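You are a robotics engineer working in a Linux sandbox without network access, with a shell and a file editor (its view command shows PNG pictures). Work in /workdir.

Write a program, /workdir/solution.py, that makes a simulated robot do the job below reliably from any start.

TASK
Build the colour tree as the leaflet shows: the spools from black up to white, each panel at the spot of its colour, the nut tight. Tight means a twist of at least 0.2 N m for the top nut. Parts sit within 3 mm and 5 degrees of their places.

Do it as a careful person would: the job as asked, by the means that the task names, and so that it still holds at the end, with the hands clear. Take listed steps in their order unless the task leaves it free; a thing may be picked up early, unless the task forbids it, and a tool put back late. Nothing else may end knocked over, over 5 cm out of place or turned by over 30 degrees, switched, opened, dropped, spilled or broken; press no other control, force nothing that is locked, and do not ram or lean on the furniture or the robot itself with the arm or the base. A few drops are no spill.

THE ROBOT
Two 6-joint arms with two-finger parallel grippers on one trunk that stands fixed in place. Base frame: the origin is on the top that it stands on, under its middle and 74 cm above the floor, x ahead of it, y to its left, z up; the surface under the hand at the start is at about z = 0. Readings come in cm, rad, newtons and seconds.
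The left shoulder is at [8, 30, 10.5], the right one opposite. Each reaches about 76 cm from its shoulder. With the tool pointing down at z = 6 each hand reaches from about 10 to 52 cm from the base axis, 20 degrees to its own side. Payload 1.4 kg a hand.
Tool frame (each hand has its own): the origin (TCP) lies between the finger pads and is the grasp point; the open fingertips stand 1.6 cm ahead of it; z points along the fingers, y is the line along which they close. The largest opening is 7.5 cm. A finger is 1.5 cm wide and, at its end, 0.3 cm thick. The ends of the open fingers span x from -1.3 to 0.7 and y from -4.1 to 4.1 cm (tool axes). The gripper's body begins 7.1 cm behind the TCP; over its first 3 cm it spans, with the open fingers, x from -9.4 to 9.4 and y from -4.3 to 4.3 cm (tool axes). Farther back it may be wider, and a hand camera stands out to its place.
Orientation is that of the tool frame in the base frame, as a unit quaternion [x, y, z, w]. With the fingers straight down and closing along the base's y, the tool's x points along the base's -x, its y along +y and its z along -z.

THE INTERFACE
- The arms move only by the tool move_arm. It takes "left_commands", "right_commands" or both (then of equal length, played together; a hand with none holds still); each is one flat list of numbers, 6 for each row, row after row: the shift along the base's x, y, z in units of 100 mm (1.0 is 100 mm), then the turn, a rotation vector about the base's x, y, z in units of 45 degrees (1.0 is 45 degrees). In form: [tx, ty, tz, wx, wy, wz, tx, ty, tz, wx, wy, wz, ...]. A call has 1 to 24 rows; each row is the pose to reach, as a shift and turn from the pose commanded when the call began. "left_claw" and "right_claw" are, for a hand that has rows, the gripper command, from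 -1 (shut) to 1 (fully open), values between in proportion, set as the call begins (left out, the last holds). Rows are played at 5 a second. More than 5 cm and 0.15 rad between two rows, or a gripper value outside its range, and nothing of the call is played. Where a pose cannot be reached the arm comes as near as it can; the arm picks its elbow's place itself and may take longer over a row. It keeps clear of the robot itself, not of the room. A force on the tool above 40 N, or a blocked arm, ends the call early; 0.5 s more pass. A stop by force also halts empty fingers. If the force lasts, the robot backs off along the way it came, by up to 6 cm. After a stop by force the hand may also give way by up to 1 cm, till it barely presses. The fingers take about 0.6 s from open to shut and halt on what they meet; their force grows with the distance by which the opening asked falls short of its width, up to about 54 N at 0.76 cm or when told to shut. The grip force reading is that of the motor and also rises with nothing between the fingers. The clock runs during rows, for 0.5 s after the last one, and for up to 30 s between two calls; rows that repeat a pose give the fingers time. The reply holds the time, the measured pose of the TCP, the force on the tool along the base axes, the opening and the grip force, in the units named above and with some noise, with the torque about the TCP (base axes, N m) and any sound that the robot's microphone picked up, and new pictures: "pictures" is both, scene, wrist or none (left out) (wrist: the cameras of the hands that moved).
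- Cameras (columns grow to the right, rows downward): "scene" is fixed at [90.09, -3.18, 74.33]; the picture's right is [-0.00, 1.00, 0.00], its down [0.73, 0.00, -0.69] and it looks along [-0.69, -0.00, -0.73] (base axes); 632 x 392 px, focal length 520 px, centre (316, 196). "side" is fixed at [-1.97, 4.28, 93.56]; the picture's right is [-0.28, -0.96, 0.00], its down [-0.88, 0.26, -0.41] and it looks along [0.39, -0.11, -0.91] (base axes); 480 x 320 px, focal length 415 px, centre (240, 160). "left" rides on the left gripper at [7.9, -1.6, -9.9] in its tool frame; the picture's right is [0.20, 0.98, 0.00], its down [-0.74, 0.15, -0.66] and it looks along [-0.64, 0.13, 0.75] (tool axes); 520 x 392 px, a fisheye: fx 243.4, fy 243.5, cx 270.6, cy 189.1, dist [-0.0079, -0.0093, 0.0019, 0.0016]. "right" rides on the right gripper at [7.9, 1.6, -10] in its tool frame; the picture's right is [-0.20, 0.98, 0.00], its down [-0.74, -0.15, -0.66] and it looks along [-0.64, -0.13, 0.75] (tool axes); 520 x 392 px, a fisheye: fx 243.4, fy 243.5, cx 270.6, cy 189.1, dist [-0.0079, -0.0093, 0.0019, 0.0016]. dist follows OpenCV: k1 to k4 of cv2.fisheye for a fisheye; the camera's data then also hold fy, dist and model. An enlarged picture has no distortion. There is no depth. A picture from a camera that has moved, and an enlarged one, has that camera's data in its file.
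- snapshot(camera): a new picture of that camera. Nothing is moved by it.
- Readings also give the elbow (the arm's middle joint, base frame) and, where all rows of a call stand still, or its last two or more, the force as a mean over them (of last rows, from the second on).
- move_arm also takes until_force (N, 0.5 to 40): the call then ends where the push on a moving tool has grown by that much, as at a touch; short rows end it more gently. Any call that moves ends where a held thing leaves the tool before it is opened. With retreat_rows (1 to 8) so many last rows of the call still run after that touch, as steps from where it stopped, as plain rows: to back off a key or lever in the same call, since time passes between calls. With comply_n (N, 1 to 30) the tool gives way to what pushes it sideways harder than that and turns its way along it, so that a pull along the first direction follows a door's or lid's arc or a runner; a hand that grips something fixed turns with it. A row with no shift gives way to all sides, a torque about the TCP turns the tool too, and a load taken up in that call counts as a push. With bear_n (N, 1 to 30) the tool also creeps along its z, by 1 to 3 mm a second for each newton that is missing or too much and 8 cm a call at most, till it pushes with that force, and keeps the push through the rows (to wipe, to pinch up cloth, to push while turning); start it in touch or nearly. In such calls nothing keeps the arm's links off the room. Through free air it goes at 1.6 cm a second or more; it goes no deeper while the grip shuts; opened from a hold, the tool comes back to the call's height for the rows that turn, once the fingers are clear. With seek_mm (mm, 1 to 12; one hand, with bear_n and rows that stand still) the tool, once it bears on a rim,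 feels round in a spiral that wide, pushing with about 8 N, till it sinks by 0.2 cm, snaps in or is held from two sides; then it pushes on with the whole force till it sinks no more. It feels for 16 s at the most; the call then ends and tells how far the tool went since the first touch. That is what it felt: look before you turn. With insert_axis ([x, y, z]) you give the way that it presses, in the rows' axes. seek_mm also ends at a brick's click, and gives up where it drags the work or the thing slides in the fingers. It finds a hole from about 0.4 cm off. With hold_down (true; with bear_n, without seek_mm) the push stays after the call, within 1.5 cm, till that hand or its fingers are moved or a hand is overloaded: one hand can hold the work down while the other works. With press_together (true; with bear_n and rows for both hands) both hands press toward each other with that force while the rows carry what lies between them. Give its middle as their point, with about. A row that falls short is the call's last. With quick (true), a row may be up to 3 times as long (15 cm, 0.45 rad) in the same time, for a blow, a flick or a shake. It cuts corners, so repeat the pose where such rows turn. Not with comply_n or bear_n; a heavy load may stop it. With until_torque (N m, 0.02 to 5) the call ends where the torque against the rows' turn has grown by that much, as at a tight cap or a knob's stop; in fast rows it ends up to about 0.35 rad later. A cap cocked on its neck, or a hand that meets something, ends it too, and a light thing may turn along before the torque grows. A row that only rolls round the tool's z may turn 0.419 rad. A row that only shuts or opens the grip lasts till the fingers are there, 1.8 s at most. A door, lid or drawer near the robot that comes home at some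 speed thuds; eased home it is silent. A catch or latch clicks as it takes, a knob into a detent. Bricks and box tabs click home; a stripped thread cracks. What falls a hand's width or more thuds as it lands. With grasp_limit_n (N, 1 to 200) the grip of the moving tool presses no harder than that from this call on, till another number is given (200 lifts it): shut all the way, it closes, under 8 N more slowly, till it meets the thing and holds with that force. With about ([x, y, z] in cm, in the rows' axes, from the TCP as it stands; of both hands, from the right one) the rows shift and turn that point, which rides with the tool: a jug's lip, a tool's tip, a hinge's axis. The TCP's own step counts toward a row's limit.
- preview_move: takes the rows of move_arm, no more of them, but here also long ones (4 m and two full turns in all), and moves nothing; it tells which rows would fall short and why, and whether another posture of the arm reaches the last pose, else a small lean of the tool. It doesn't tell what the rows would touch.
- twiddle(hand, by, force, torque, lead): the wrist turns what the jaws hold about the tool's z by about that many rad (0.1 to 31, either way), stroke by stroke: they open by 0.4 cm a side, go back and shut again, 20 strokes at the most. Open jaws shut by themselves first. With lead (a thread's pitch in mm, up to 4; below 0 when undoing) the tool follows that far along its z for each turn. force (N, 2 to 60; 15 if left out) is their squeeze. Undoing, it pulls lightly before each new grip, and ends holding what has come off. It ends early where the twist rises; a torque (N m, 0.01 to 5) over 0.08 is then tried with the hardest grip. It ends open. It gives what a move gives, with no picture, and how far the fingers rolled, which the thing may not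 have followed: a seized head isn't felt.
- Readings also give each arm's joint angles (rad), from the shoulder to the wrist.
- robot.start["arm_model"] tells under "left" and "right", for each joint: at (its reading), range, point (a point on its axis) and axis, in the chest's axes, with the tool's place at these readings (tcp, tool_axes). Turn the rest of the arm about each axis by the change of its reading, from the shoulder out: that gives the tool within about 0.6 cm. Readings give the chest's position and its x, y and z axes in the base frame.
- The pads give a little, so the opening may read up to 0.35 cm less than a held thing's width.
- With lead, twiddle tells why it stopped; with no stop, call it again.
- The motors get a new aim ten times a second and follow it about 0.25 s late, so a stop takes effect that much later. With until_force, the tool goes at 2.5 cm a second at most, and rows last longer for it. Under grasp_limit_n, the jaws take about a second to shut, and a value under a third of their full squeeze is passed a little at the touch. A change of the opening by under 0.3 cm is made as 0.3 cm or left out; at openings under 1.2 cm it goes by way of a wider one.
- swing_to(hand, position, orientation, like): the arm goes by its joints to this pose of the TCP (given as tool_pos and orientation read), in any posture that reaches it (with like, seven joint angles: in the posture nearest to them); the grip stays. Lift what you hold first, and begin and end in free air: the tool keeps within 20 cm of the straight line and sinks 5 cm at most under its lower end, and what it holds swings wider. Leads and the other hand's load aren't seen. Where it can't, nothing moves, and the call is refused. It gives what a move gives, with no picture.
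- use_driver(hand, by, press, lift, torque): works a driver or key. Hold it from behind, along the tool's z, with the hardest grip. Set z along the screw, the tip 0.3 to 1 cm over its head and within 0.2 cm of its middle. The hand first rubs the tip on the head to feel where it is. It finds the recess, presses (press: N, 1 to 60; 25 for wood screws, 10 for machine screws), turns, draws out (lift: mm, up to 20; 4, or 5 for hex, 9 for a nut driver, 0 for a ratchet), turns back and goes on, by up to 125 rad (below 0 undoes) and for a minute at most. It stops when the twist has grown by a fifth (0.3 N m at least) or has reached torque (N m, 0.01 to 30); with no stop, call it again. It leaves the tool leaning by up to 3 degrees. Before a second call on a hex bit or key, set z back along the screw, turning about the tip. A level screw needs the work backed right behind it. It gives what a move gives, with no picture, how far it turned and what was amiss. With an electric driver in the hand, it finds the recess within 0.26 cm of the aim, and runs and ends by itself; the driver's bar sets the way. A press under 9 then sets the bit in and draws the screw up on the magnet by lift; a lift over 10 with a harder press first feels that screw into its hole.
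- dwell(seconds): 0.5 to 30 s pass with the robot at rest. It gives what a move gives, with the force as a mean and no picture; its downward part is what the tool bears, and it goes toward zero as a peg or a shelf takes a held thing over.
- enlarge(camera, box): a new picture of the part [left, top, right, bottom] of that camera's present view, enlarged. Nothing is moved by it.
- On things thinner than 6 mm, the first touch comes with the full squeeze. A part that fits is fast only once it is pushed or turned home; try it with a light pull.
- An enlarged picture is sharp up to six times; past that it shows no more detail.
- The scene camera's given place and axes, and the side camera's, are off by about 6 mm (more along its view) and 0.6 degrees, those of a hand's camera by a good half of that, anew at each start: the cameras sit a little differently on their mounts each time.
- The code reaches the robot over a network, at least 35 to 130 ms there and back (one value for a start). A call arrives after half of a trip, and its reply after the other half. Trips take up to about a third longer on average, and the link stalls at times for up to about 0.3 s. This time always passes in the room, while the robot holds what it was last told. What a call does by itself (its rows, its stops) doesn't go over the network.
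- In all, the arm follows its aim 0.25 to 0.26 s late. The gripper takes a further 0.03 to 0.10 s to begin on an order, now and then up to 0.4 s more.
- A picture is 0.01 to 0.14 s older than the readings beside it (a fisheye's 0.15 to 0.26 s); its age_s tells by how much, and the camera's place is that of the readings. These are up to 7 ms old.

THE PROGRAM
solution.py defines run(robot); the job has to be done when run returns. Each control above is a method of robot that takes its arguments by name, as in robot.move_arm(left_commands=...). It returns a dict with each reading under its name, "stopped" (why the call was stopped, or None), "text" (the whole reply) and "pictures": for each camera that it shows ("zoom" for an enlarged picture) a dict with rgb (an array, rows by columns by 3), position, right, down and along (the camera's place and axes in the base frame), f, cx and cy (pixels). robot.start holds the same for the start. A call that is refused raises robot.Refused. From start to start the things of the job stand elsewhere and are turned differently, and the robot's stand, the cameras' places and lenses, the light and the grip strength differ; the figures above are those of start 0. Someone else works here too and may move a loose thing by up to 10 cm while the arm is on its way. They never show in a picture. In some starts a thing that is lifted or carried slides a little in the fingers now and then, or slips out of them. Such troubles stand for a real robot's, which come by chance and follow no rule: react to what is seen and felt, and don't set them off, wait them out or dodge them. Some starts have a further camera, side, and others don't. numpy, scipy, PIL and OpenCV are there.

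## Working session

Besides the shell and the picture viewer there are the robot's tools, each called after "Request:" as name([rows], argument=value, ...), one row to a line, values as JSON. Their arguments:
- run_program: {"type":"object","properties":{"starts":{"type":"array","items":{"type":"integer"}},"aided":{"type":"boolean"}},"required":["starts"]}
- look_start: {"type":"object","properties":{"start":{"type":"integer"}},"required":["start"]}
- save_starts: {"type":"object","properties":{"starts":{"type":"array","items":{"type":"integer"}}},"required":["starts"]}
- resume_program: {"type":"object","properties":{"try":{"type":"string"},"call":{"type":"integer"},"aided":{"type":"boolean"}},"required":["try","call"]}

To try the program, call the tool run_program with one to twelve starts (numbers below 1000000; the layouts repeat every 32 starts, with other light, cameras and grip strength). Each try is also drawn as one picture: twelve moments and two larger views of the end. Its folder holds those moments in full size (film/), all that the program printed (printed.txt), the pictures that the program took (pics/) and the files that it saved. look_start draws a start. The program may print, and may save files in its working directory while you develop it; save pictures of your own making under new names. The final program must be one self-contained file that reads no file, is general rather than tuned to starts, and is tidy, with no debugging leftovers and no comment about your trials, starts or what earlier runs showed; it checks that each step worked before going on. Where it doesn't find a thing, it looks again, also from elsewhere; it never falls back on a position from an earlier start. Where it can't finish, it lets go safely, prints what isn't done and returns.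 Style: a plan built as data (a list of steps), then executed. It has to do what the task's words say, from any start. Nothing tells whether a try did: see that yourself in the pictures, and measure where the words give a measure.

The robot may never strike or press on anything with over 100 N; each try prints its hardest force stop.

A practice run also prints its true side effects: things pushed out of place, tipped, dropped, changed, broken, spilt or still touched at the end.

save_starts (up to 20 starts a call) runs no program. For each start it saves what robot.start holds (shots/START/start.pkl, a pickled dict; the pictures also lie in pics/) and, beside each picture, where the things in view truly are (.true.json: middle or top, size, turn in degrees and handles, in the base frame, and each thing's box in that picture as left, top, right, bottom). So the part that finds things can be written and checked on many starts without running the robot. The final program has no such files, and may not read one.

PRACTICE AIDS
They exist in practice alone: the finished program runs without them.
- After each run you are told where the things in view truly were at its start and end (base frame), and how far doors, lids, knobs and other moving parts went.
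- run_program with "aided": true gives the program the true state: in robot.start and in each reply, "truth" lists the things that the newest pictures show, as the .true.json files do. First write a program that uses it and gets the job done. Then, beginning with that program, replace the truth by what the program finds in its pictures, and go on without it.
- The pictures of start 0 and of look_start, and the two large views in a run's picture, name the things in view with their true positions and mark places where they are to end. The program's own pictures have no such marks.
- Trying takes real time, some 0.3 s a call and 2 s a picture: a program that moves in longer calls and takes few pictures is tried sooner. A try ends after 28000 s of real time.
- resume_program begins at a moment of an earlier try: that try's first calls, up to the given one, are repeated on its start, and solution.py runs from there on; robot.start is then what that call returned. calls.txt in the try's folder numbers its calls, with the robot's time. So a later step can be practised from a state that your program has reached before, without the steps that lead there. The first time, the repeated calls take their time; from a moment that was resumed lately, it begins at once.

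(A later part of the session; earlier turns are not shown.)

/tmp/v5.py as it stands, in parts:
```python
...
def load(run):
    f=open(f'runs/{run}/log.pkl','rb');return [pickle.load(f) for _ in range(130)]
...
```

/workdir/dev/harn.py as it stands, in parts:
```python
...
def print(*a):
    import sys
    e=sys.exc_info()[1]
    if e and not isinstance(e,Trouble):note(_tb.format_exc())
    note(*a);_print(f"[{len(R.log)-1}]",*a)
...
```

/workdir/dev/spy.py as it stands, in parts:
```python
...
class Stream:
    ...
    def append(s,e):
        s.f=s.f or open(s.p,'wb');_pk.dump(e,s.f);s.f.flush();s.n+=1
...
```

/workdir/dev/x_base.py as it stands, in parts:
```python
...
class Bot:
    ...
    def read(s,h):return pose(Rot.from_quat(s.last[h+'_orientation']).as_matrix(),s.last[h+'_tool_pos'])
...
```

```bash
cd /workdir && cat src/i_survey.py; cat dev/m64.py; cat dev/dry.py
```

```text
# ---------------------------------------------------------------- surveying the table

def record(camera, view):
    return Survey(view, [solid for arm in camera.scene.arms for solid in arm.solids()])


def scan(arm):
    """Takes the hand's camera along an arc above the table, and pauses for each view."""
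    for a in (-1, -0.35, 0.35, 1):
        q = posture(arm.base(), arm.base() @ pose(R=rz(a)) @ pose((24, 0, 13), ry(np.pi - 28 * DEG)))
        if arm.room(q) > 0 and arm.clearance(q[None], arm.surroundings())[0] > 2:
            arm.travel(q)
            yield arm
    arm.park()


def tour(arm, point, stops):
    """Takes the hand's camera to very different postures from which it sees the point, and pauses in each."""
    q, _ = arm.vantages(point, 24, 52, 0.55)
    seen = [arm.joints()]
    for stop in range(min(stops, len(q))):
        novelty = norm(q[:, None] - np.array(seen), axis=-1).min(1)
        seen.append(q[novelty.argmax() if stop else novelty.argmin()])
        arm.travel(seen[-1], margin=3.5)
        yield arm
    arm.park()


def find_foot(scene):
    """Looks for the foot with one camera after another: first where it was, if that is known."""
    known = [scene.lying['foot']] if 'foot' in scene.lying else []
    for camera in itertools.chain(scene.fixed, *map(scan, scene.arms)):
        for guess in known + [T for _, T in sweep([record(camera, camera.picture())], foot_template(), 60, 2)]:
            views = camera.pictures(corners('foot', guess))
            if views:
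                own = doubt(guess, [1.5, 1.5, 0], [0, 0, 4 * DEG])
                T, _, found = refine(views, scene.tree(), guess, own, camera.doubt(guess), scene.blockers('foot'))
                if found.support > (0.4 if known else 0.5) and found.count > 120:
                    if not known or norm(gap(T, known[0]) * [8, 8, 8, 1, 1, 1]) > 0.4:
                        scene.set_foot(T)
                    return
    raise Trouble('the foot is not to be seen')


def photograph(scene):
    """Pictures of the whole table. On the way each camera learns its errors from the foot."""
    foot, surveys = scene.lying['foot'], []
    for camera in itertools.chain(scene.fixed, *(tour(arm, at(foot, 4 * Z), 4) for arm in scene.arms)):
        views = camera.pictures(corners('foot', foot))
        if views and camera.register(views) and camera in scene.arms:
            surveys.append(record(camera, views[0]))
    for camera in scene.fixed:
        tiles = [box((x, y, 0), (x + 28, y + 32, 4)).corners for x in (1, 27) for y in foot[1, 3] + np.arange(-58, 30, 28)]
        surveys += [record(camera, view) for view in [camera.picture(), *camera.pictures(*tiles)]]
    for arm in itertools.chain(*map(scan, scene.arms)):
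        surveys += [record(arm, arm.picture()), record(arm, arm.picture((140, 0, 400, 200)))]
    return surveys


def confirmed(scene, name, options):
    """The best few of the (worth, pose) options for a fallen part, weighed anew by enlarged pictures of each."""
    for worth, T in sorted((option for option in options if option[0] > 0.6), key=lambda option: -option[0])[:6]:
        found = look(scene.fixed, name, T, resting_doubt(name, T, 0.3))
        yield worth + (found.support - 0.5) * (found.count > 40), found.T


def find_on_tree(scene, surveys, name):
    for _, rests in ways_to_rest(name, True):
        options = candidates_on_tree(surveys, name, rests, scene.lying['foot'], scene.things())
        worth, T = max([(0, None), *confirmed(scene, name, options)], key=lambda option: option[0])
        if worth > LEAST_WORTH:
            scene.lying[name] = T
            return


def find_rounds(scene, surveys, names):
    """Finds the turned parts. The spools look alike, so the places are shared out among all."""
    places, worths, poses = [], np.zeros((len(names), 40 * len(names))), {}
    for row, name in enumerate(names):
        options = [(worth, T) for worth, T in candidates(surveys, name, scene.things(), name in scene.fallen)
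                   if abs(T[1, 3] - scene.lying['foot'][1, 3]) < HALF_TABLE]
        for worth, T in confirmed(scene, name, options) if name in scene.fallen else options:
            if worth > LEAST_WORTH:
                middle = at(T, middle_of(name))
                column = next((k for k, p in enumerate(places) if norm(p - middle) < 2), len(places))
                places += [middle] * (column == len(places))
                if worth > worths[row, column]:
                    worths[row, column], poses[row, column] = worth, T
    for row, column in zip(*linear_sum_assignment(-worths)):
        if worths[row, column]:
            scene.lying[names[row]] = poses[row, column]
    for name in scene.fallen.intersection(names).difference(scene.lying):
        find_on_tree(scene, surveys, name)


def find_parts(scene, surveys, names):
    for name in names:
        scene.lying.pop(name, None)
    for colour in (name for name in names if name in COLOURS):
        T = find_panel(surveys, colour, scene.things(), scene.fallen)
        if T is not None:
            scene.lying[colour] = T
    for colour in (name for name in names if name in COLOURS and name in scene.lying and not scene.placed(name)):
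        T = examine(surveys, colour, scene.lying[colour], scene.things(colour)).T
        scene.lying[colour] = shifted(T, max(0, -corners(colour, T)[:, 2].min()) * Z)
        if standing(T):
            scene.found_in[colour] = T
    scene.stands = stands_with(scene.found_in.values())
    find_rounds(scene, surveys, [name for name in names if name in RADIUS])


def survey(scene):
    """Finds the foot and all parts that are still to be built in, looking again from elsewhere for any missing."""
    for arm in scene.arms:
        arm.park()
    find_foot(scene)
    for arm in scene.arms:
        arm.park()
    scene.fence(*UNKNOWN)
    names = [name for name in (*COLOURS, *RADIUS) if name not in scene.built and not scene.holder(name)]
    left_on_tree = {name: scene.lying[name] for name in names if scene.placed(name)}
    surveys = photograph(scene)
    find_parts(scene, surveys, names)
    for x in (18, 38):
        if set(names) <= set(scene.lying):
            break
        scene.fallen |= set(names) - set(scene.lying)
        for y in scene.lying['foot'][1, 3] + np.array([-36, -12, 12, 36]):
            for arm in tour(scene.arms[int(y < 0)], np.array([x, y, 2]), 2):
                surveys += [record(arm, view) for view in arm.pictures(np.array([x, y, 2]) + 13 * BEVELS)]
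        find_parts(scene, surveys, names)
    scene.lying = left_on_tree | scene.lying
    scene.fence()
# how good the best hold for each slot is, for every set of panels already in, on random turns of the foot
__name__='x'
exec(open('/workdir/dev/m14.py').read())
rng=np.random.default_rng(int(sys.argv[1]));out=[]
starts=sorted(int(d.split('/')[-1]) for d in glob.glob('shots/*'))
for it in range(int(sys.argv[2])):
    s=starts[it%len(starts)]
    try:sc=world(s)
    except KeyError:continue
    t=time.time();foot=sc.lying['foot']=pose(sc.lying['foot'][:3,3]+np.r_[rng.normal(0,1,2),0],rz(rng.uniform(0,7)));sc.fence()
    for a in sc.arms:a.errors=Arm.USUAL+Arm.SPREAD*rng.standard_normal(24)*0.7
    for n in SPOOLS:sc.lying[n]=sc.place_of(n)
    home={c:sc.lying.pop(c) for c in COLOURS if c in sc.lying};res={}
    for col in COLOURS:
        holds=panel_holds(col)[0];slot=sc.place_of(col);per=[]
        for arm in sc.arms:
            ways = [slot_entry(slot) @ holds, shifted(slot @ holds, 2.9 * Z), slot @ holds, backed(slot @ holds, 3.5),backed(slot @ holds, 1.5)]
            q=posture(arm.base(),np.stack(ways,-3));room=arm.room(q);ok=room[:,:3].min(-1)>-0.03
            if not ok.any():continue
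            cl=lambda solids:np.float16(arm.clearance(q[ok],solids,PANEL_RELEASE))
            per.append(dict(k=np.flatnonzero(ok),room=np.float16(room[ok]),base=cl(obstacles(arm,col)+[TABLE]),on={c:cl(moved(SHAPE[c],sc.place_of(c))) for c in COLOURS if c!=col},off={c:cl(moved(SHAPE[c],T)) for c,T in home.items() if c!=col}))
        res[col]=per
    out.append((s,foot,res));print(it,s,round(time.time()-t),flush=True)
    if it%10==9:pickle.dump(out,open(f'/tmp/slots_{sys.argv[1]}.pkl','wb'))
pickle.dump(out,open(f'/tmp/slots_{sys.argv[1]}.pkl','wb'))
# kinematic dry run of the whole plan on saved layouts; vision is mocked by belief
_n=__name__;__name__='x'
exec(open('/workdir/dev/m14.py').read())
Arm.USUAL=np.zeros(24)
class Fake:
    class Refused(Exception):pass
    def __init__(s,start):s.start=start;s.r={k:v for k,v in start.items() if k!='pictures'};s.r['stopped']=None;s.r['text']='';s.calls=0;s.sc=None;s.nut=16.1;s.rows=0
    def preview_move(s,**k):return dict(text='')
    def move_arm(s,**k):
        s.calls+=1;s.r=dict(s.r,stopped=None)
        for a in s.sc.arms:
            c=k.get(a.name+'_commands')
            if c is None:continue
            c=np.reshape(c,(-1,6));T0=a.reading();P=[T0]+[nudged(T0,np.r_[r[3:]*45*DEG,r[:3]*10]) for r in c];s.rows+=len(c)
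            for A,B in zip(P,P[1:]):
                g=gap(B,A);assert norm(g[3:])<5 and norm(g[:3])<.15,g
            s.r[a.name+'_tool_pos']=P[-1][:3,3].tolist();s.r[a.name+'_orientation']=Rotation.from_matrix(P[-1][:3,:3]).as_quat().tolist()
            cl=k.get(a.name+'_claw')
            if cl is not None:
                w=(cl+1)/2*7.5
                if w<.1:
                    th={**s.sc.lying,**{b.load:b.held() for b in s.sc.arms if b.load}}
                    n=min((n for n in th if n!='foot'),key=lambda n:clearance(P[-1][None,:3,3],0,moved(SHAPE[n],th[n]),20)-(n=='nut')*.3);w=a.span
                s.r[a.name+'_gripper_width']=w
            if 'until_torque' in k:
                s.nut=max(SEAT['nut'],s.nut-.1)
                if s.nut==SEAT['nut']:s.r['stopped']='stopped by torque'
        return s.r
def locate(cam,name,T,own):return T
def look(cams,name,T,own):return Fit(T,own,90,100)
def measure(name,T,cov,focus,cams,*a):
    if name=="nut" and not cams[0].scene.holder("nut"):return shifted(T,(cams[0].scene.robot.nut-T[2,3])*Z)
    return T
def slot_is_empty(*a):return True
def survey(sc,*a):
    for a in sc.arms:a.park()
def dry(s):
    sc=world(s);r=sc.robot=Fake(sc.robot.start);r.sc=sc;t=time.time()
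    for a in sc.arms:a.errors=np.zeros(24)
    raise_hands(sc);survey(sc);o=[]
    steps=list(PLAN[2:])
    while steps:
        st=next_step(sc,steps);steps.remove(st)
        if st.part and st.part not in sc.lying and st.part not in COLOURS:o.append(st.part+'?');continue
        c=r.calls
        try:st.action(sc,*[st.part]*bool(st.part));o.append(f"{(st.part or st.title)[:3]} {r.calls-c}")
        except (Trouble,KeyError) as e:
            o.append(f"[{st.part} FAIL {e} {_tb.extract_tb(e.__traceback__)[2:4] and [f.name for f in _tb.extract_tb(e.__traceback__)[2:5]]}]");sc.lying.pop(st.part,None)
            for a in sc.arms:a.load=None;a.withdraw()
    print(s,' '.join(o),'rows',r.rows,'cpu',round(time.time()-t),flush=True)
if _n=='__main__':
    for s in sys.argv[1:]:dry(int(s))
```

```bash
cd /workdir && export OMP_NUM_THREADS=1 OPENBLAS_NUM_THREADS=1 && ls -la /tmp/slots_1.pkl && cat > dev/m66.py <<'E'
import pickle,numpy as np,itertools
out=pickle.load(open('/tmp/slots_1.pkl','rb'))
COL=['yellow','orange','red','purple','blue','green']
def best(res,col,placed,ways):
    b=-9
    for d in res[col]:
        free=d['base'].astype(float)
        for c in COL:
            if c==col:continue
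            if c in placed:free=np.minimum(free,d['on'][c])
            elif c in d['off']:free=np.minimum(free,d['off'][c])
        m=np.minimum(d['room'].astype(float)/.12,free)[:,ways].min(1)
        b=max(b,m.max())
    return b
def run(res,order,ways):return [best(res,c,order[:i],ways) for i,c in enumerate(order)]
for ways in ([0,1,2,3],[0,1,2,4]):
    R={'fixed':[],'stage':[],'stageopt':[],'any':[],'alone':[],'last':[]}
    for s,foot,res in out:
        memo={}
        def B(c,pl):
            k=(c,frozenset(pl))
            if k not in memo:memo[k]=best(res,c,pl,ways)
            return memo[k]
        sc=lambda o:min(B(c,o[:i]) for i,c in enumerate(o))
        R['fixed'].append(sc(COL))
        last={c:B(c,[x for x in COL if x!=c]) for c in COL}
        R['stage'].append(sc(sorted(COL[:3],key=last.get)+sorted(COL[3:],key=last.get)))
        R['stageopt'].append(max(sc(list(a+b)) for a in itertools.permutations(COL[:3]) for b in itertools.permutations(COL[3:])))
        R['any'].append(sc(sorted(COL,key=last.get)))
        R['alone'].append(min(B(c,[]) for c in COL))
        R['last'].append(min(last.values()))
    print(ways,len(out))
    for k,v in R.items():
        v=np.array(v);print(f'{k:9s}',[f'<{t}: {np.mean(v<t):.3f}' for t in (0.05,0.2,0.4,0.6,0.8,1)])
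E
python dev/m66.py
```

```text
-rw-r--r-- 1 agent agent 56281147 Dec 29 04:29 /tmp/slots_1.pkl
[0, 1, 2, 3] 320
fixed     ['<0.05: 0.028', '<0.2: 0.031', '<0.4: 0.059', '<0.6: 0.094', '<0.8: 0.256', '<1: 0.475']
stage     ['<0.05: 0.025', '<0.2: 0.028', '<0.4: 0.059', '<0.6: 0.094', '<0.8: 0.228', '<1: 0.422']
stageopt  ['<0.05: 0.025', '<0.2: 0.028', '<0.4: 0.056', '<0.6: 0.081', '<0.8: 0.212', '<1: 0.403']
any       ['<0.05: 0.022', '<0.2: 0.022', '<0.4: 0.053', '<0.6: 0.084', '<0.8: 0.200', '<1: 0.359']
alone     ['<0.05: 0.022', '<0.2: 0.022', '<0.4: 0.053', '<0.6: 0.084', '<0.8: 0.206', '<1: 0.353']
last      ['<0.05: 0.028', '<0.2: 0.034', '<0.4: 0.053', '<0.6: 0.091', '<0.8: 0.234', '<1: 0.459']
[0, 1, 2, 4] 320
fixed     ['<0.05: 0.019', '<0.2: 0.028', '<0.4: 0.041', '<0.6: 0.066', '<0.8: 0.200', '<1: 0.375']
stage     ['<0.05: 0.016', '<0.2: 0.022', '<0.4: 0.041', '<0.6: 0.069', '<0.8: 0.144', '<1: 0.334']
stageopt  ['<0.05: 0.016', '<0.2: 0.022', '<0.4: 0.041', '<0.6: 0.062', '<0.8: 0.134', '<1: 0.319']
any       ['<0.05: 0.013', '<0.2: 0.019', '<0.4: 0.034', '<0.6: 0.062', '<0.8: 0.109', '<1: 0.281']
alone     ['<0.05: 0.013', '<0.2: 0.019', '<0.4: 0.034', '<0.6: 0.062', '<0.8: 0.109', '<1: 0.275']
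last      ['<0.05: 0.019', '<0.2: 0.028', '<0.4: 0.041', '<0.6: 0.066', '<0.8: 0.191', '<1: 0.384']
```

```bash
cd /workdir && cat src/b_geom.py; cat dev/m14.py
```

```text
# ---------------------------------------------------------------- geometry

X, Y, Z = np.eye(3)
DEG = np.pi / 180
norm = np.linalg.norm


def rx(a):
    c, s = np.cos(a), np.sin(a)
    return np.array([[1, 0, 0], [0, c, -s], [0, s, c]])


def ry(a):
    c, s = np.cos(a), np.sin(a)
    return np.array([[c, 0, s], [0, 1, 0], [-s, 0, c]])


def rz(a):
    c, s = np.cos(a), np.sin(a)
    return np.array([[c, -s, 0], [s, c, 0], [0, 0, 1]])


def pose(p=(0, 0, 0), R=np.eye(3)):
    """A frame at p with the axes R, or a stack of such frames."""
    T = np.zeros(np.broadcast_shapes(np.shape(p)[:-1], np.shape(R)[:-2]) + (4, 4))
    T[..., :3, :3], T[..., :3, 3], T[..., 3, 3] = R, p, 1
    return T


def inv(T):
    return pose(-T[:3, :3].T @ T[:3, 3], T[:3, :3].T)


def at(T, points):
    """The points, given in the frame T; for a stack of frames, a stack of results."""
    origin = T[..., None, :3, 3] if T.ndim > 2 else T[:3, 3]
    return np.asarray(points, float) @ T[..., :3, :3].swapaxes(-1, -2) + origin


def unit(v):
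    return v / (norm(v, axis=-1, keepdims=True) + 1e-12)


def wrap(a):
    return (a + np.pi) % (2 * np.pi) - np.pi


def heading(v):
    return np.arctan2(v[1], v[0])


def turn(w):
    return cv2.Rodrigues(np.asarray(w, float))[0]


def rotvec(R):
    return Rotation.from_matrix(R).as_rotvec()


def lean(T):
    return np.arccos(np.clip(T[2, 2], -1, 1))


def shifted(T, d):
    return pose(d) @ T


def nudged(T, d):
    """T turned about its own origin by d[:3] and shifted by d[3:]."""
    return pose(T[:3, 3] + d[3:], turn(d[:3]) @ T[:3, :3])


def gap(A, B):
    """The nudge that takes B to A."""
    return np.r_[rotvec(A[:3, :3] @ B[:3, :3].T), A[:3, 3] - B[:3, 3]]


def between(A, B, shift, angle):
    """Evenly spaced poses after A and up to B, no farther apart than given."""
    way = gap(B, A)
    count = int(max(norm(way[3:]) / shift, norm(way[:3]) / angle)) + 1
    return np.array([nudged(A, way * k / count) for k in range(1, count + 1)])


def swung(T, w, centre):
    R = turn(w)
    return pose(centre - R @ centre, R) @ T


def doubt(T, shift=0.0, tilt=0.0, pivot=None, axes=np.eye(3)):
    """Covariance of a nudge of T: shifts along the axes, and turns about them at pivot."""
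    arm = T[:3, 3] - (T[:3, 3] if pivot is None else pivot)
    turns = (axes * tilt).T
    rows = np.r_[np.c_[turns, np.cross(turns, arm)], np.c_[np.zeros((3, 3)), (axes * shift).T]]
    return rows.T @ rows + 1e-10 * np.eye(6)


def carried(cov, A, B):
    """The doubt about B that comes of a doubt about A, if the two move as one."""
    M = np.eye(6)
    M[3:, :3] = np.cross(np.eye(3), B[:3, 3] - A[:3, 3]).T
    return M @ cov @ M.T


BEVELS = unit(np.array([d for d in itertools.product((-1, 0, 1), repeat=3) if 0 < np.abs(d).sum() < 3]))


class Solid:
    """A convex body, given by its corners."""

    def __init__(self, corners, planes=None):
        self.corners = np.array(corners, float)
        if planes is None:
            normals = np.unique(np.r_[ConvexHull(self.corners).equations[:, :3], BEVELS].round(4), axis=0)
            planes = np.c_[normals, -(self.corners @ normals.T).max(0)]
        self.planes = planes
        self.centre = self.corners.mean(0)
        self.radius = norm(self.corners - self.centre, axis=1).max()

    def moved(self, T):
        return Solid(at(T, self.corners), self.planes @ inv(T))

    def distance(self, points):
        return (self.planes[:, :3] @ points.T + self.planes[:, 3:]).max(0)

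    def hides(self, points, eye):
        rate = self.planes[:, :3] @ (eye - points).T
        rate[np.abs(rate) < 1e-9] = 1e-9
        t = -(self.planes[:, :3] @ points.T + self.planes[:, 3:]) / rate
        return np.where(rate < 0, t, 0).max(0).clip(0) < np.where(rate > 0, t, 1).min(0).clip(None, 1)


def box(low, high):
    return Solid(list(itertools.product(*zip(low, high))))


def drum(radius, z0, z1, x=0.0, y=0.0):
    return Solid([(x + radius * np.cos(a), y + radius * np.sin(a), z)
                  for a in np.arange(16) * np.pi / 8 for z in (z0, z1)])


def moved(solids, T):
    return [solid.moved(T) for solid in solids]


def hidden(points, eye, solids, slack=0.12):
    """Which of the points lie behind any of the solids."""
    ends = points + unit(eye - points) * slack
    middle = ends.mean(0)
    spread = norm(ends - middle, axis=1).max()
    out = np.zeros(len(points), bool)
    for solid in solids:
        share = np.clip((solid.centre - eye) @ (middle - eye) / norm(middle - eye) ** 2, 0, 1)
        between = norm(eye + share * (middle - eye) - solid.centre) < solid.radius + spread
        if between and solid.distance(eye[None])[0] > 1.5:
            out |= solid.hides(ends, eye)
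    return out


def clearance(points, radii, solids, enough=4.0):
    """For each set of balls (..., n, 3), its least distance from the solids."""
    flat = points.reshape(-1, 3)
    radii = np.broadcast_to(radii, points.shape[:-1]).ravel()
    least = np.full(len(flat), enough)
    low, high = flat.min(0), flat.max(0)
    for solid in solids:
        reach = solid.radius + enough
        if norm(solid.centre - solid.centre.clip(low, high)) < reach + radii.max():
            d = flat - solid.centre
            near = np.flatnonzero(np.einsum('ij,ij->i', d, d) < (reach + radii) ** 2)
            least[near] = np.minimum(least[near], solid.distance(flat[near]) - radii[near])
    return least.reshape(points.shape[:-1]).min(-1)


# ---------------------------------------------------------------- the parts

COLOURS = ('red', 'orange', 'yellow', 'green', 'blue', 'purple')
# Each colour's hue, how far that may vary, and the least strength that it has on a panel.
TINT = dict(red=(6, 13, 0.38), orange=(22, 12, 0.53), yellow=(43, 14, 0.48),
            green=(122, 40, 0.24), blue=(218, 30, 0.3), purple=(285, 42, 0.16))
CELLS = dict(red=(3, 5, 5, 3, 2), orange=(3, 3, 5, 5, 3), yellow=(3, 3, 3, 4, 5),
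             green=(3, 4, 5, 4, 2), blue=(4, 5, 4, 3, 2), purple=(5, 4, 3, 3, 2))
CELL_W, CELL_H, TAB_W, TAB_H, THICK = 1.5, 2.4, 3.5, 1.5, 0.5
# Each cell of a panel has a pale border this wide.
BORDER = 0.1
SPOOLS = ('black', 'dark grey', 'middle grey', 'light grey', 'white')
RADIUS = dict(zip(SPOOLS, (1.9, 1.775, 1.65, 1.525, 1.4)), disc=2.8, nut=1.4)
HEIGHT = dict(dict.fromkeys(SPOOLS, 2.4), disc=0.8, nut=1.7)
# The outline (radius, height) of each turned part, from the mouth of its bore below to that above.
PROFILE = {name: [(0.57, 0), (r - 0.1, 0), (r, 0.1), (r, h - 0.1), (r - 0.1, h), (0.57, h)]
           for name, r, h in zip(RADIUS, RADIUS.values(), HEIGHT.values())}
COLLAR_R, COLLAR_H = 0.8, 0.6
PROFILE['nut'] = [(0.48, 0), (COLLAR_R, 0), (COLLAR_R, COLLAR_H), (1.33, COLLAR_H), (1.4, 0.67), (1.4, 1.63),
                  (1.33, 1.7), (0.48, 1.7)]
# The tilts (degrees) at which a turned part comes to rest.
RESTS = dict(dict.fromkeys(SPOOLS, (0, 90)), disc=(0,), nut=(0, 50, 90, 180))
FOOT_R, FOOT_H, SPOT_AT, SPOT_R = 8.0, 2.6, 6.83, 0.8
SLOT_AT, SLOT_L, SLOT_W, SLOT_FLOOR = 3.91, 3.6, 0.56, 1.08
ROD_R, ROD_TOP = 0.4, 16.3
SEAT = dict(zip(HEIGHT, itertools.accumulate(HEIGHT.values(), initial=FOOT_H)))


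def panel_boxes(colour):
    """A panel as boxes (low, high). Origin: middle of the tab's end; x outward, z up."""
    x0, y = -TAB_W / 2, THICK / 2
    boxes = [((x0, -y, 0), (-x0, y, TAB_H))]
    row = 0
    for cells, run in itertools.groupby(CELLS[colour]):
        top = row + len(list(run))
        boxes.append(((x0, -y, TAB_H + row * CELL_H), (x0 + cells * CELL_W, y, TAB_H + top * CELL_H)))
        row = top
    return np.array(boxes)


def panel_outline(colour):
    """The corners (x, z) of a panel, anticlockwise."""
    corners = [(-TAB_W / 2, 0)]
    for low, high in panel_boxes(colour):
        corners += [(high[0], low[2]), (high[0], high[2])]
    return np.array(corners + [(-TAB_W / 2, corners[-1][1]), (-TAB_W / 2, TAB_H)])


def slot_pose(foot, colour):
    R = rz(COLOURS.index(colour) * np.pi / 3)
    return foot @ pose(R @ [SLOT_AT, 0, SLOT_FLOOR], R)


SHAPE = {name: [drum(RADIUS[name], 0, HEIGHT[name])] for name in RADIUS}
SHAPE.update({colour: [box(*b) for b in panel_boxes(colour)] for colour in COLOURS})
SHAPE['nut'] = [drum(COLLAR_R, 0, COLLAR_H), drum(RADIUS['nut'], COLLAR_H, HEIGHT['nut'])]
SHAPE['foot'] = [drum(FOOT_R, 0, FOOT_H), drum(ROD_R, FOOT_H, ROD_TOP)]
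STAND_FLOOR, STAND_TOP = 0.6, 2.2


def stands_with(slots):
    """The stands as a piece about each slot, which reaches halfway to the next slot or a little beyond the last."""
    pieces = []
    for T in slots:
        ys = [y for x, y, _ in at(inv(T), [S[:3, 3] for S in slots]) if np.hypot(x, y) < 8]
        low, high = max(min(ys), -0.9) - 2.3, min(max(ys), 0.9) + 2.3
        pieces.append(box((-4, low, 0), (5.5, high, STAND_TOP)).moved(pose(T[:3, 3] * (1, 1, 0), rz(heading(T[:3, 0])))))
    return pieces


def floor_under(points, solids):
    """The height of what lies below each point: the table, or one of the low ones among the solids."""
    flat = np.reshape(points, (-1, 3)) * (1, 1, 0)
    floor = np.zeros(len(flat))
    for solid in solids:
        top = solid.corners[:, 2].max()
        if top < 3:
            floor = np.maximum(floor, top * (solid.distance(flat + solid.centre * Z) < 0))
    return floor.reshape(np.shape(points)[:-1])


def corners(name, T):
    return at(T, np.concatenate([solid.corners for solid in SHAPE[name]]))


def middle_of(name):
    return np.array([2, 0, 7.0]) if name in COLOURS else (HEIGHT[name] + COLLAR_H * (name == 'nut')) / 2 * Z


def standing(T):
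    return bool(lean(T) < 20 * DEG)


def tipped(T):
    return bool(abs(T[2, 2]) < 0.8)


def straightened(T):
    """A standing part's pose once the fingers have set it upright."""
    return pose(at(T, 0.8 * Z) - 0.8 * Z, rz(heading(T[:3, 0]))) if standing(T) else T


def grounded(name, R):
    """The pose of a part with the axes R that touches the table, with its middle over the origin."""
    T = pose(-R @ middle_of(name), R)
    return shifted(T, -corners(name, T)[:, 2].min() * Z)


def resting_doubt(name, T, shift):
    if name in COLOURS and standing(T):
        return doubt(T, [shift, shift, 0.1], np.radians([3, 1, 7]), axes=T[:3, :3])
    if name in COLOURS:
        return doubt(T, [shift, shift, 0.3], np.radians([4, 4, 4]), at(T, middle_of(name)))
    return doubt(T, [shift, shift, 0.03], np.radians([0.1, 0.1, 8 if tipped(T) else 0.1]), at(T, middle_of(name)))
exec(open('dev/lib.py').read())
def world(s):
    th={}
    for f in glob.glob(f'shots/{s}/pics/*.true.json'):
        for t in json.load(open(f))['things']:th[t['name']]=t
    sc=Scene(Stub(pickle.load(open(f'shots/{s}/start.pkl','rb'))));sc.lying={n:true_pose(th[l],n) for n,l in LONG.items() if l in th}
    sc.found_in={c:sc.lying[c] for c in COLOURS if c in sc.lying};sc.stands=stands_with(sc.found_in.values());sc.fence();return sc
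def desc(h):return f"{np.degrees(np.arctan2(h[0,2],-h[2,2])):.0f}{'+' if h[1,1]>0 else '-'}"
if __name__=='__main__':
  print({c:len(panel_holds(c)[0]) for c in COLOURS})
  for s in map(int,sys.argv[1:]):
    sc=world(s);o=[];t=time.time();foot=sc.lying['foot']
    for n in SPOOLS+('yellow','orange','red','purple','blue','green','disc','nut'):
        if n not in sc.lying:o.append(n[:3]+'?');continue
        try:
            if n in RADIUS:
                arm,h=choose_round_pick(sc,n);direct=rod_merit(arm,n,h).max()>0
                o.append(f"{arm.name[0]}{np.degrees(np.arccos(-h[2,2])):.0f}:{pick_merit(arm,n,sc.lying[n],h[None])[0]:.1f}"+(f"/{rod_merit(arm,n,h).max():.1f}" if direct else 'R'))
                sc.lying[n]=shifted(foot,SEAT[n]*Z)
            else:
                arm,h=choose_panel_pick(sc,n);d=f"{n[:3]} {arm.name[0]}{desc(h)}:{pick_merit(arm,n,sc.lying[n],h[None])[0]:.1f}";del sc.lying[n]
                for k in range(4):
                    m=slot_merit(arm,n,h[None])[0]
                    if m>0:break
                    arm.load,arm.grip=n,inv(h);h,P=choose_meeting(arm,sc.other(arm));arm.load=None;arm=sc.other(arm);d+=f">{arm.name[0]}{desc(h)}"
                o.append(d+f"/{m:.1f}");sc.lying[n]=slot_pose(foot,n)
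        except Trouble as e:o.append(f'{n} FAIL {e}')
    print(s,' '.join(o),round(time.time()-t))
```

```bash
cd /workdir && export OMP_NUM_THREADS=1 OPENBLAS_NUM_THREADS=1 && cat src/c_kin.py && cat dev/m63.py && cat > dev/m67.py <<'E'
import pickle,numpy as np,itertools
exec(open('dev/m66.py').read().split('for ways in')[0])
for i,(s,foot,res) in enumerate(out):
    v=run(res,COL,[0,1,2,3]);v2=run(res,COL,[0,1,2,4]);v3=run(res,COL,[0,1,2])
    for k,c in enumerate(COL):
        if v[k]<0.5:
            yaw=np.degrees(np.arctan2(foot[1,0],foot[0,0]))+60*['red','orange','yellow','green','blue','purple'].index(c)
            print(i,s,foot[:2,3].round(1),c,'dir',round((yaw+180)%360-180),round(v[k],2),round(v2[k],2),round(v3[k],2),'alone',round(best(res,c,[],[0,1,2]),2))
F=np.array([f[:2,3] for s,f,r in out]);print(np.percentile(F,[0,10,50,90,100],axis=0))
E
python dev/m67.py
```

```text
# ---------------------------------------------------------------- the robot's shape and reach

BASES = dict(left=(6, 30, 10.5), right=(6, -30, 10.5))
UPPER_ARM, FOREARM, FOREARM_BEND, WRIST_LINK = 26.4, 25.225, 0.2402, 7.4
WRIST = np.array([-4.4, 0, -16.63])
LINKS = ((0, 0, 0), (2, 0, 0), (0, 0, UPPER_ARM), ry(-FOREARM_BEND) @ Z * FOREARM, (0, 0, WRIST_LINK), (0, 0, 0))
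AXES = (2, 1, 1, 1, 0, 2)
LOW = np.array([-2.58, -1.535, 0.035, -1.535, -1.535, -2.059])
HIGH = np.array([2.58, 2.059, 3.054, 1.535, 1.535, 2.059])
LEVERS = np.array([40, 45, 38, 28, 22, 14])
FULL_OPENING, FINGERTIP = 7.5, 1.6
# Cuts through a finger in the tool frame: z, least x, greatest x, thickness.
FINGER = np.array([(-6.5, -10, 0.8, 4), (-5.3, -9, 0.8, 3.2), (-4, -6, 0.8, 2.2), (-2, -4, 0.8, 1.2),
                   (0, -2.2, 0.75, 0.6), (FINGERTIP, -0.8, 0.7, 0.3)])


def chain(base, q):
    """The frames of the six links and of the tool, for one posture or a stack of them."""
    q = np.asarray(q, float)
    frames = [base]
    for joint, (axis, link) in enumerate(zip(AXES, LINKS)):
        a, b = (axis + 1) % 3, (axis + 2) % 3
        T = np.tile(pose(link), q.shape[:-1] + (1, 1))
        T[..., a, a] = T[..., b, b] = np.cos(q[..., joint])
        T[..., b, a] = np.sin(q[..., joint])
        T[..., a, b] = -T[..., b, a]
        frames.append(frames[-1] @ T)
    return frames[1:] + [frames[-1] @ pose(-WRIST)]


def posture(base, T):
    """The joint angles for a tool pose, or a stack of them; too far a pose gets a straight elbow."""
    T = inv(base) @ T
    R, w = T[..., :3, :3], T[..., :3, :3] @ WRIST + T[..., :3, 3]
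    yaw = np.arctan2(w[..., 1], w[..., 0])
    c, s = np.cos(yaw)[..., None], np.sin(yaw)[..., None]
    ahead, beside = c * R[..., 0, :] + s * R[..., 1, :], c * R[..., 1, :] - s * R[..., 0, :]
    pitch = np.arctan2(ahead[..., 2], R[..., 2, 2])
    r = np.hypot(w[..., 0], w[..., 1]) - LINKS[1][0] - WRIST_LINK * np.sin(pitch)
    z = w[..., 2] - WRIST_LINK * np.cos(pitch)
    elbow = np.arccos(np.clip((r * r + z * z - UPPER_ARM ** 2 - FOREARM ** 2) / (2 * UPPER_ARM * FOREARM), -1, 1))
    shoulder = np.arctan2(r, z) - np.arctan2(FOREARM * np.sin(elbow), UPPER_ARM + FOREARM * np.cos(elbow))
    elbow = elbow + FOREARM_BEND
    return np.stack([yaw, shoulder, elbow, wrap(pitch - shoulder - elbow),
                     -np.arcsin(beside[..., 2].clip(-1, 1)), np.arctan2(beside[..., 0], beside[..., 1])], -1)


def beads(a, b, radius):
    """Balls (x, y, z, radius) that fill the rod from a to b."""
    n = int(norm(np.subtract(b, a)) / (1.3 * radius)) + 2
    return np.c_[np.linspace(a, b, n), np.full(n, radius)]


@functools.lru_cache
def hand_balls(opening, camera_y):
    balls = [beads((-4.4, 0, -11), (-4.4, 0, -18), 3.2), beads((0, 0, -12), (6.5, camera_y, -11.5), 1.1),
             [(8.3, camera_y, -10.5, 2.0)]]
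    balls += [beads((x, -4.2, -7.3), (x, 4.2, -7.3), 1.7) for x in (-8.2, -5.6, -3, -0.6)]
    for z in (1.3, 0.7, 0, -0.8, -1.6, -2.5, -3.6, -5.1):
        x0, x1, thick = (np.interp(z, FINGER[:, 0], FINGER[:, k]) for k in (1, 2, 3))
        r = max(0.3, thick / 2)
        for y in np.array([-0.5, 0.5]) * (opening + thick):
            balls.append(beads((x0 + r, y, z), (x1 - r, y, z), r))
    return np.concatenate(balls)


@functools.lru_cache
def hand_solids(opening, camera_y):
    solids = [Solid([(x, side * (opening / 2 + y), z) for z, x0, x1, thick in cuts
                     for x in (x0, x1) for y in (0, thick)])
              for side in (-1, 1) for cuts in (FINGER[:3], FINGER[2:])]
    return solids + [box((-9.5, -5.5, -8.6), (0.8, 5.5, -6)), drum(3, -20, -8.6, x=-4.4),
                     box((-1.5, -1.6, -13.2), (6, 1.6, -10.8))]


@functools.lru_cache
def load_balls(name):
    if name in COLOURS:
        r = THICK / 2
        return np.concatenate([beads((x, 0, low[2] + r), (x, 0, high[2] - r), 0.6) * [1, 1, 1, r / 0.6]
                               for low, high in panel_boxes(name) for x in np.linspace(low[0] + r, high[0] - r, 7)])
    rim = [(RADIUS[name] - 0.5) * rz(a) @ X for a in np.arange(12) * np.pi / 6] + [0 * X]
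    return np.concatenate([beads(p + 0.4 * Z, p + (HEIGHT[name] - 0.4) * Z, 0.55) for p in rim])


CAMERA_BOX = box((-1.7, -1.7, -3), (1.7, 1.7, -0.2))
# The links as rods: frame, one end, other end, radius.
RODS = ((1, (0, 0, 13), (0, 0, UPPER_ARM), 4.5), (2, (-4, 0, 3), LINKS[3], 4.2), (3, (0, 0, 0), (-4, 0, 2), 3.8),
        (3, (-7.3, 0, WRIST_LINK), (0, 0, WRIST_LINK), 3.6))
LINK_BALLS = [(frame, beads(a, b, r)) for frame, a, b, r in RODS]
LINK_SOLIDS = [(frame, Solid([np.add(end, r * d) for end in (a, b) for d in BEVELS])) for frame, a, b, r in RODS]
TABLE = box((-60, -120, -10), (120, 120, 0))
# The space that the arms stay out of while they do not know what stands on the table: all but that at their feet.
UNKNOWN = [box((24, -90, 0), (70, 90, 16)), *(box((0, y, 0), (24, y1, 16)) for y, y1 in ((-90, -48), (-12, 12), (48, 90))),
           box((0, -90, 0), (24, 90, 5))]
# The mast and the arms' feet.
FIXTURES = [drum(4.8, 0, 7), drum(2.6, 7, 90), *(drum(5, 0, z + 3, x, y) for x, y, z in BASES.values())]
# About where the robot's controller, going by its readings, does not let an arm go.
KEEP_OUT = [drum(9, 0, 14, -3), *(drum(8.5, 0, 14, 3.6, y) for _, y, _ in BASES.values())]


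def leaflet_zone(left, right):
    """The space beyond the work in which the leaflet leans back."""
    return Solid([(x, y, z) for x, z in ((50, 0), (57, 28), (90, 28), (90, 0)) for y in (left, right)])


def plan_path(start, goal, free, low, high, rounds=400):
    """Postures from start to goal whose straight links are all free, or None."""
    rng = np.random.default_rng(1)

    def link(a, b):
        n = int(np.abs((b - a) * LEVERS).sum() / 1.5) + 2
        return all(free(np.linspace(a, b, k)[1:]).all() for k in (min(n, 6), n))

    def branch(tree, index):
        return [] if index is None else branch(tree, tree[index][1]) + [tree[index][0]]

    def nearest(tree, q):
        return int(np.argmin([norm((node - q) * LEVERS) for node, _ in tree]))

    if link(start, goal):
        return [start, goal]
    trees = [(start, None)], [(goal, None)]
    for round_ in range(rounds):
        own, other = trees if round_ % 2 else trees[::-1]
        raised = own[0][0] - np.array([0, 1, rng.uniform(-1, 1), 0, 0, 0]) * rng.uniform(0.1, 0.7)
        wish = np.clip(raised if round_ < 30 else rng.uniform(low, high), low, high)
        i = 0 if round_ < 30 else nearest(own, wish)
        way = wish - own[i][0]
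        new = own[i][0] + way * min(1, rng.uniform(5, 40) / norm(way * LEVERS + 1e-9))
        if link(own[i][0], new):
            own.append((new, i))
            j = nearest(other, new)
            if link(new, other[j][0]):
                path = branch(own, len(own) - 1) + branch(other, j)[::-1]
                path = path if own is trees[0] else path[::-1]
                short = [0]
                while short[-1] < len(path) - 1:
                    i = short[-1]
                    short.append(next((k for k in range(len(path) - 1, i + 1, -1) if link(path[i], path[k])), i + 1))
                return [path[k] for k in short]
    return None
__name__='x'
exec(open('/workdir/dev/m14.py').read())
s=int(sys.argv[1]);col=sys.argv[2]
sc=world(s);foot=sc.lying['foot']
for n in SPOOLS:sc.lying[n]=sc.place_of(n)
for n in ('yellow','orange','red','purple','blue','green'):
    if n==col:break
    sc.lying[n]=sc.place_of(n)
sc.lying.pop(col,None)
holds=panel_holds(col)[0];slot=sc.place_of(col)
for arm in sc.arms:
    sc.other(arm).solids=lambda *a:[]
    ways = [slot_entry(slot) @ holds, shifted(slot @ holds, 2.9 * Z), slot @ holds, backed(slot @ holds, 3.5)]
    q=posture(arm.base(),np.stack(ways,-3));room=arm.room(q);lo,hi=arm.limits()
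    free=arm.clearance(q,obstacles(arm,col)+[TABLE],PANEL_RELEASE)
    for k in np.argsort(-np.minimum(room.min(-1)/.12,free.min(-1)))[:22]:
        w=room[k].argmin();j=np.minimum(q[k,w]-lo,hi-q[k,w]).argmin()
        near=sorted(x for w2 in range(4) for x in [(*nearest(arm,q[k,w2],PANEL_RELEASE)[0],w2)])
        print(arm.name[0],desc(holds[k]),holds[k][[0,2],3],'room',room[k],'joint %d'%(j),'free',free[k],near[0])
25 26 [41.5 13.1] blue dir 59 0.01 0.13 0.13 alone 0.23
56 25 [38.4  9.8] purple dir 56 -0.44 -0.2 -0.2 alone 0.37
71 7 [40.5 13. ] orange dir 63 0.3 0.51 0.51 alone 0.51
76 12 [40.2 22.6] blue dir -101 0.32 0.53 0.53 alone 0.53
87 24 [41.8 14.3] yellow dir 65 -0.04 0.18 0.18 alone 0.18
88 25 [39.9  9.6] yellow dir 52 0.23 0.38 0.38 alone 0.38
89 26 [42.3 14.6] purple dir 69 0.36 0.48 0.48 alone 0.58
114 19 [43.1 13.2] orange dir -111 -0.13 0.11 0.11 alone 0.11
114 19 [43.1 13.2] blue dir 69 -0.57 -0.57 -0.57 alone -0.25
120 25 [42.2 11. ] orange dir 60 0.04 0.04 0.04 alone 0.37
135 7 [40.  13.9] purple dir 70 -0.04 0.18 0.18 alone 0.18
145 18 [ 38.6 -22. ] red dir -80 0.24 0.46 0.46 alone 0.46
161 1 [39.   9.9] red dir 53 0.21 0.47 0.47 alone 0.47
164 4 [37.1  9.3] purple dir 61 0.17 0.37 0.37 alone 0.37
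170 10 [38.8 -8.7] purple dir -54 0.37 0.37 0.37 alone 0.56
178 19 [43.5 15.7] orange dir 80 -0.17 0.05 0.05 alone 0.05
183 24 [40.4 14.9] purple dir 59 0.41 0.52 0.52 alone 0.63
185 26 [43.5 13.3] purple dir 52 0.33 0.37 0.37 alone 0.63
215 24 [40.7 14.5] purple dir 73 0.49 0.66 0.66 alone 0.67
217 26 [42.7 13.3] yellow dir 73 -0.17 -0.17 -0.17 alone -0.17
217 26 [42.7 13.3] purple dir -107 0.27 0.27 0.27 alone 0.27
247 24 [40.2 13.6] purple dir 72 0.45 0.61 0.61 alone 0.62
274 19 [43.5 14.8] purple dir 79 0.32 0.45 0.45 alone 0.45
279 24 [39.9 13.5] purple dir 53 0.48 0.67 0.67 alone 0.68
289 1 [38.9  8.9] red dir 52 0.47 0.68 0.68 alone 0.75
301 13 [42.9 24.1] blue dir 87 0.41 0.53 0.53 alone 0.53
313 26 [43.6 11.8] purple dir 65 -0.53 -0.53 -0.53 alone -0.25
[[ 19.41548081 -30.17561795]
 [ 31.68184578  -8.9054972 ]
 [ 37.48350474   7.16410551]
 [ 41.30605744  19.80174847]
 [ 43.56101982  25.44702405]]
```

```bash
cd /workdir && export OMP_NUM_THREADS=1 OPENBLAS_NUM_THREADS=1 && python dev/m63.py 26 blue 2>&1 | cut -c1-220
```

```text
l 30+ [ 1.4 10.4] room [0.12 0.1  0.23 0.08] joint 3 free [1.74 2.2  0.33 1.08] (0.33, 'orange', 2)
l 30+ [ 0.6 10.4] room [0.11 0.09 0.22 0.07] joint 3 free [2.21 1.66 0.14 0.51] (0.14, 'foot', 2)
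l 22+ [ 1.4 10.4] room [0.04 0.04 0.17 0.02] joint 3 free [0.78 1.67 0.97 1.56] (0.78, 'leaf', 0)
l 22+ [ 0.6 10.4] room [0.04 0.03 0.17 0.01] joint 3 free [1.24 1.87 0.7  1.05] (0.7, 'purple', 2)
l 15+ [0.6 9.3] room [0.03 0.03 0.16 0.01] joint 3 free [0.14 1.03 0.33 1.05] (0.14, 'leaf', 0)
l 30+ [-0.2 11.4] room [0.06 0.04 0.17 0.01] joint 3 free [2.48 1.49 0.22 0.49] (0.22, 'purple', 2)
l 45+ [-0.2 12.3] room [0.11 0.07 0.2  0.02] joint 3 free [1.27 1.84 0.04 0.23] (0.04, 'purple', 2)
l 22+ [0.6 9.3] room [0.09 0.09 0.21 0.07] joint 3 free [0.98 1.37 0.01 0.54] (0.01, 'purple', 2)
l 22+ [-0.2 10.4] room [0.04 0.03 0.16 0.01] joint 3 free [1.71 1.31 0.01 0.55] (0.01, 'purple', 2)
l 37+ [-0.2 12.3] room [ 0.06  0.03  0.16 -0.  ] joint 3 free [2.71 1.86 0.37 0.54] (0.37, 'purple', 2)
l 15+ [-0.2  9.3] room [0.03 0.03 0.16 0.01] joint 3 free [ 0.6   1.13 -0.02  0.56] (-0.02, 'purple', 2)
l 37+ [-0.2 11.4] room [0.11 0.08 0.2  0.04] joint 3 free [ 2.11  1.44 -0.1   0.17] (-0.1, 'purple', 2)
l 37+ [-1.  12.3] room [ 0.05  0.02  0.15 -0.02] joint 3 free [2.12 1.34 0.   0.02] (0.0, 'purple', 2)
l 45+ [-1.  12.3] room [ 0.09  0.05  0.17 -0.  ] joint 3 free [ 1.82  1.29 -0.21 -0.16] (-0.21, 'purple', 2)
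l 37+ [ 1.4 10.4] room [0.18 0.15 0.27 0.12] joint 3 free [ 1.22  1.28 -0.28  0.61] (-0.28, 'orange', 2)
l 37+ [-0.2 13. ] room [ 0.03 -0.    0.13 -0.03] joint 3 free [2.9  2.12 0.78 0.8 ] (0.78, 'purple', 2)
l 30+ [-0.2 12.3] room [ 0.01 -0.01  0.13 -0.04] joint 3 free [2.86 1.84 0.65 0.79] (0.65, 'purple', 2)
l 37+ [ 0.6 10.4] room [0.16 0.14 0.26 0.1 ] joint 3 free [ 1.22  1.48 -0.33  0.09] (-0.33, 'foot', 2)
l 22+ [-0.2 11.4] room [-0.01 -0.02  0.12 -0.04] joint 3 free [1.95 1.56 0.55 0.82] (0.55, 'purple', 2)
l 22- [ 0.6 13. ] room [ 0.03  0.01  0.14 -0.02] joint 3 free [ 1.31  1.03 -0.34  0.71] (-0.34, 'white', 2)
l 8+ [-1.   9.3] room [-0.03 -0.02  0.12 -0.04] joint 3 free [ 0.25  0.6  -0.1   0.37] (-0.1, 'purple', 2)
l 15+ [-1.  10.4] room [-0.02 -0.02  0.12 -0.04] joint 3 free [ 1.34  0.73 -0.22  0.27] (-0.22, 'purple', 2)
r 60+ [-1.  11.4] room [0.67 0.77 0.86 0.99] joint 2 free [-0.21 -0.15 -0.57 -0.52] (-0.57, 'orange', 2)
r 60+ [-1.  12.3] room [0.63 0.74 0.84 0.96] joint 2 free [ 0.43  0.48 -0.57 -0.49] (-0.57, 'orange', 2)
r 45+ [-1.  10.4] room [-0.08  0.19  0.37  0.48] joint 2 free [ 0.53  0.29 -0.64 -0.48] (-0.64, 'purple', 2)
r 60+ [-0.2 12.3] room [0.57 0.68 0.78 0.92] joint 2 free [-0.07  0.48 -0.65 -0.16] (-0.65, 'orange', 2)
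r 75+ [-0.2 12.3] room [0.98 1.06 1.12 0.96] joint 2 free [-0.65 -0.65 -0.7  -0.47] (-0.7, 'red', 2)
r 75+ [-1.  12.3] room [1.03 1.11 1.08 0.92] joint 2 free [-0.65 -0.65 -0.7  -0.55] (-0.7, 'red', 2)
r 60+ [-0.2 11.4] room [0.61 0.72 0.81 0.95] joint 2 free [-0.21 -0.15 -0.81 -0.48] (-0.81, 'purple', 2)
r 45+ [-1.   9.3] room [0.06 0.27 0.42 0.53] joint 2 free [ 0.31 -0.28 -1.09 -0.59] (-1.09, 'purple', 2)
r 60+ [-0.2 10.4] room [0.65 0.75 0.84 0.98] joint 2 free [-0.65 -0.65 -1.11 -0.48] (-1.11, 'purple', 2)
r 45+ [-0.2  9.3] room [-0.16  0.16  0.34  0.47] joint 2 free [-0.04 -0.03 -1.09 -0.48] (-1.09, 'purple', 2)
r 75+ [ 0.6 11.4] room [0.96 1.04 1.1  0.98] joint 2 free [-0.65 -0.65 -1.33 -0.61] (-1.33, 'orange', 2)
r 75+ [-1.  11.4] room [1.05 1.12 1.06 0.9 ] joint 2 free [-0.65 -0.65 -1.4  -0.55] (-1.4, 'red', 2)
r 45+ [-1.   8.2] room [0.15 0.33 0.47 0.58] joint 2 free [-0.46 -0.61 -1.44 -0.61] (-1.44, 'foot', 2)
r 60+ [-1.  10.4] room [0.71 0.8  0.89 1.02] joint 2 free [-0.65 -0.57 -1.45 -0.52] (-1.45, 'red', 2)
r 75+ [-0.2 11.4] room [1.   1.09 1.1  0.94] joint 2 free [-0.65 -0.65 -1.45 -0.47] (-1.45, 'red', 2)
r 60+ [0.6 9.3] room [0.62 0.73 0.82 0.96] joint 2 free [-0.65 -0.65 -1.69 -0.87] (-1.69, 'red', 2)
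r 60+ [-0.2  9.3] room [0.69 0.79 0.87 1.01] joint 2 free [-0.65 -0.65 -1.73 -0.54] (-1.73, 'orange', 2)
r 60+ [-1.   9.3] room [0.74 0.84 0.92 1.05] joint 2 free [-0.65 -0.57 -1.73 -0.65] (-1.73, 'orange', 2)
r 60+ [0.6 8.2] room [0.66 0.77 0.85 0.99] joint 2 free [-1.73 -0.91 -1.78 -1.08] (-1.78, 'foot', 2)
r 60+ [-0.2  8.2] room [0.72 0.82 0.9  1.04] joint 2 free [-1.28 -0.81 -1.85 -1.08] (-1.85, 'orange', 2)
r 75+ [ 0.6 10.4] room [0.98 1.06 1.09 0.96] joint 2 free [-1.11 -0.65 -1.93 -1.43] (-1.93, 'orange', 2)
r 75+ [-0.2 10.4] room [1.03 1.11 1.08 0.92] joint 2 free [-0.65 -0.65 -1.95 -1.43] (-1.95, 'orange', 2)
```

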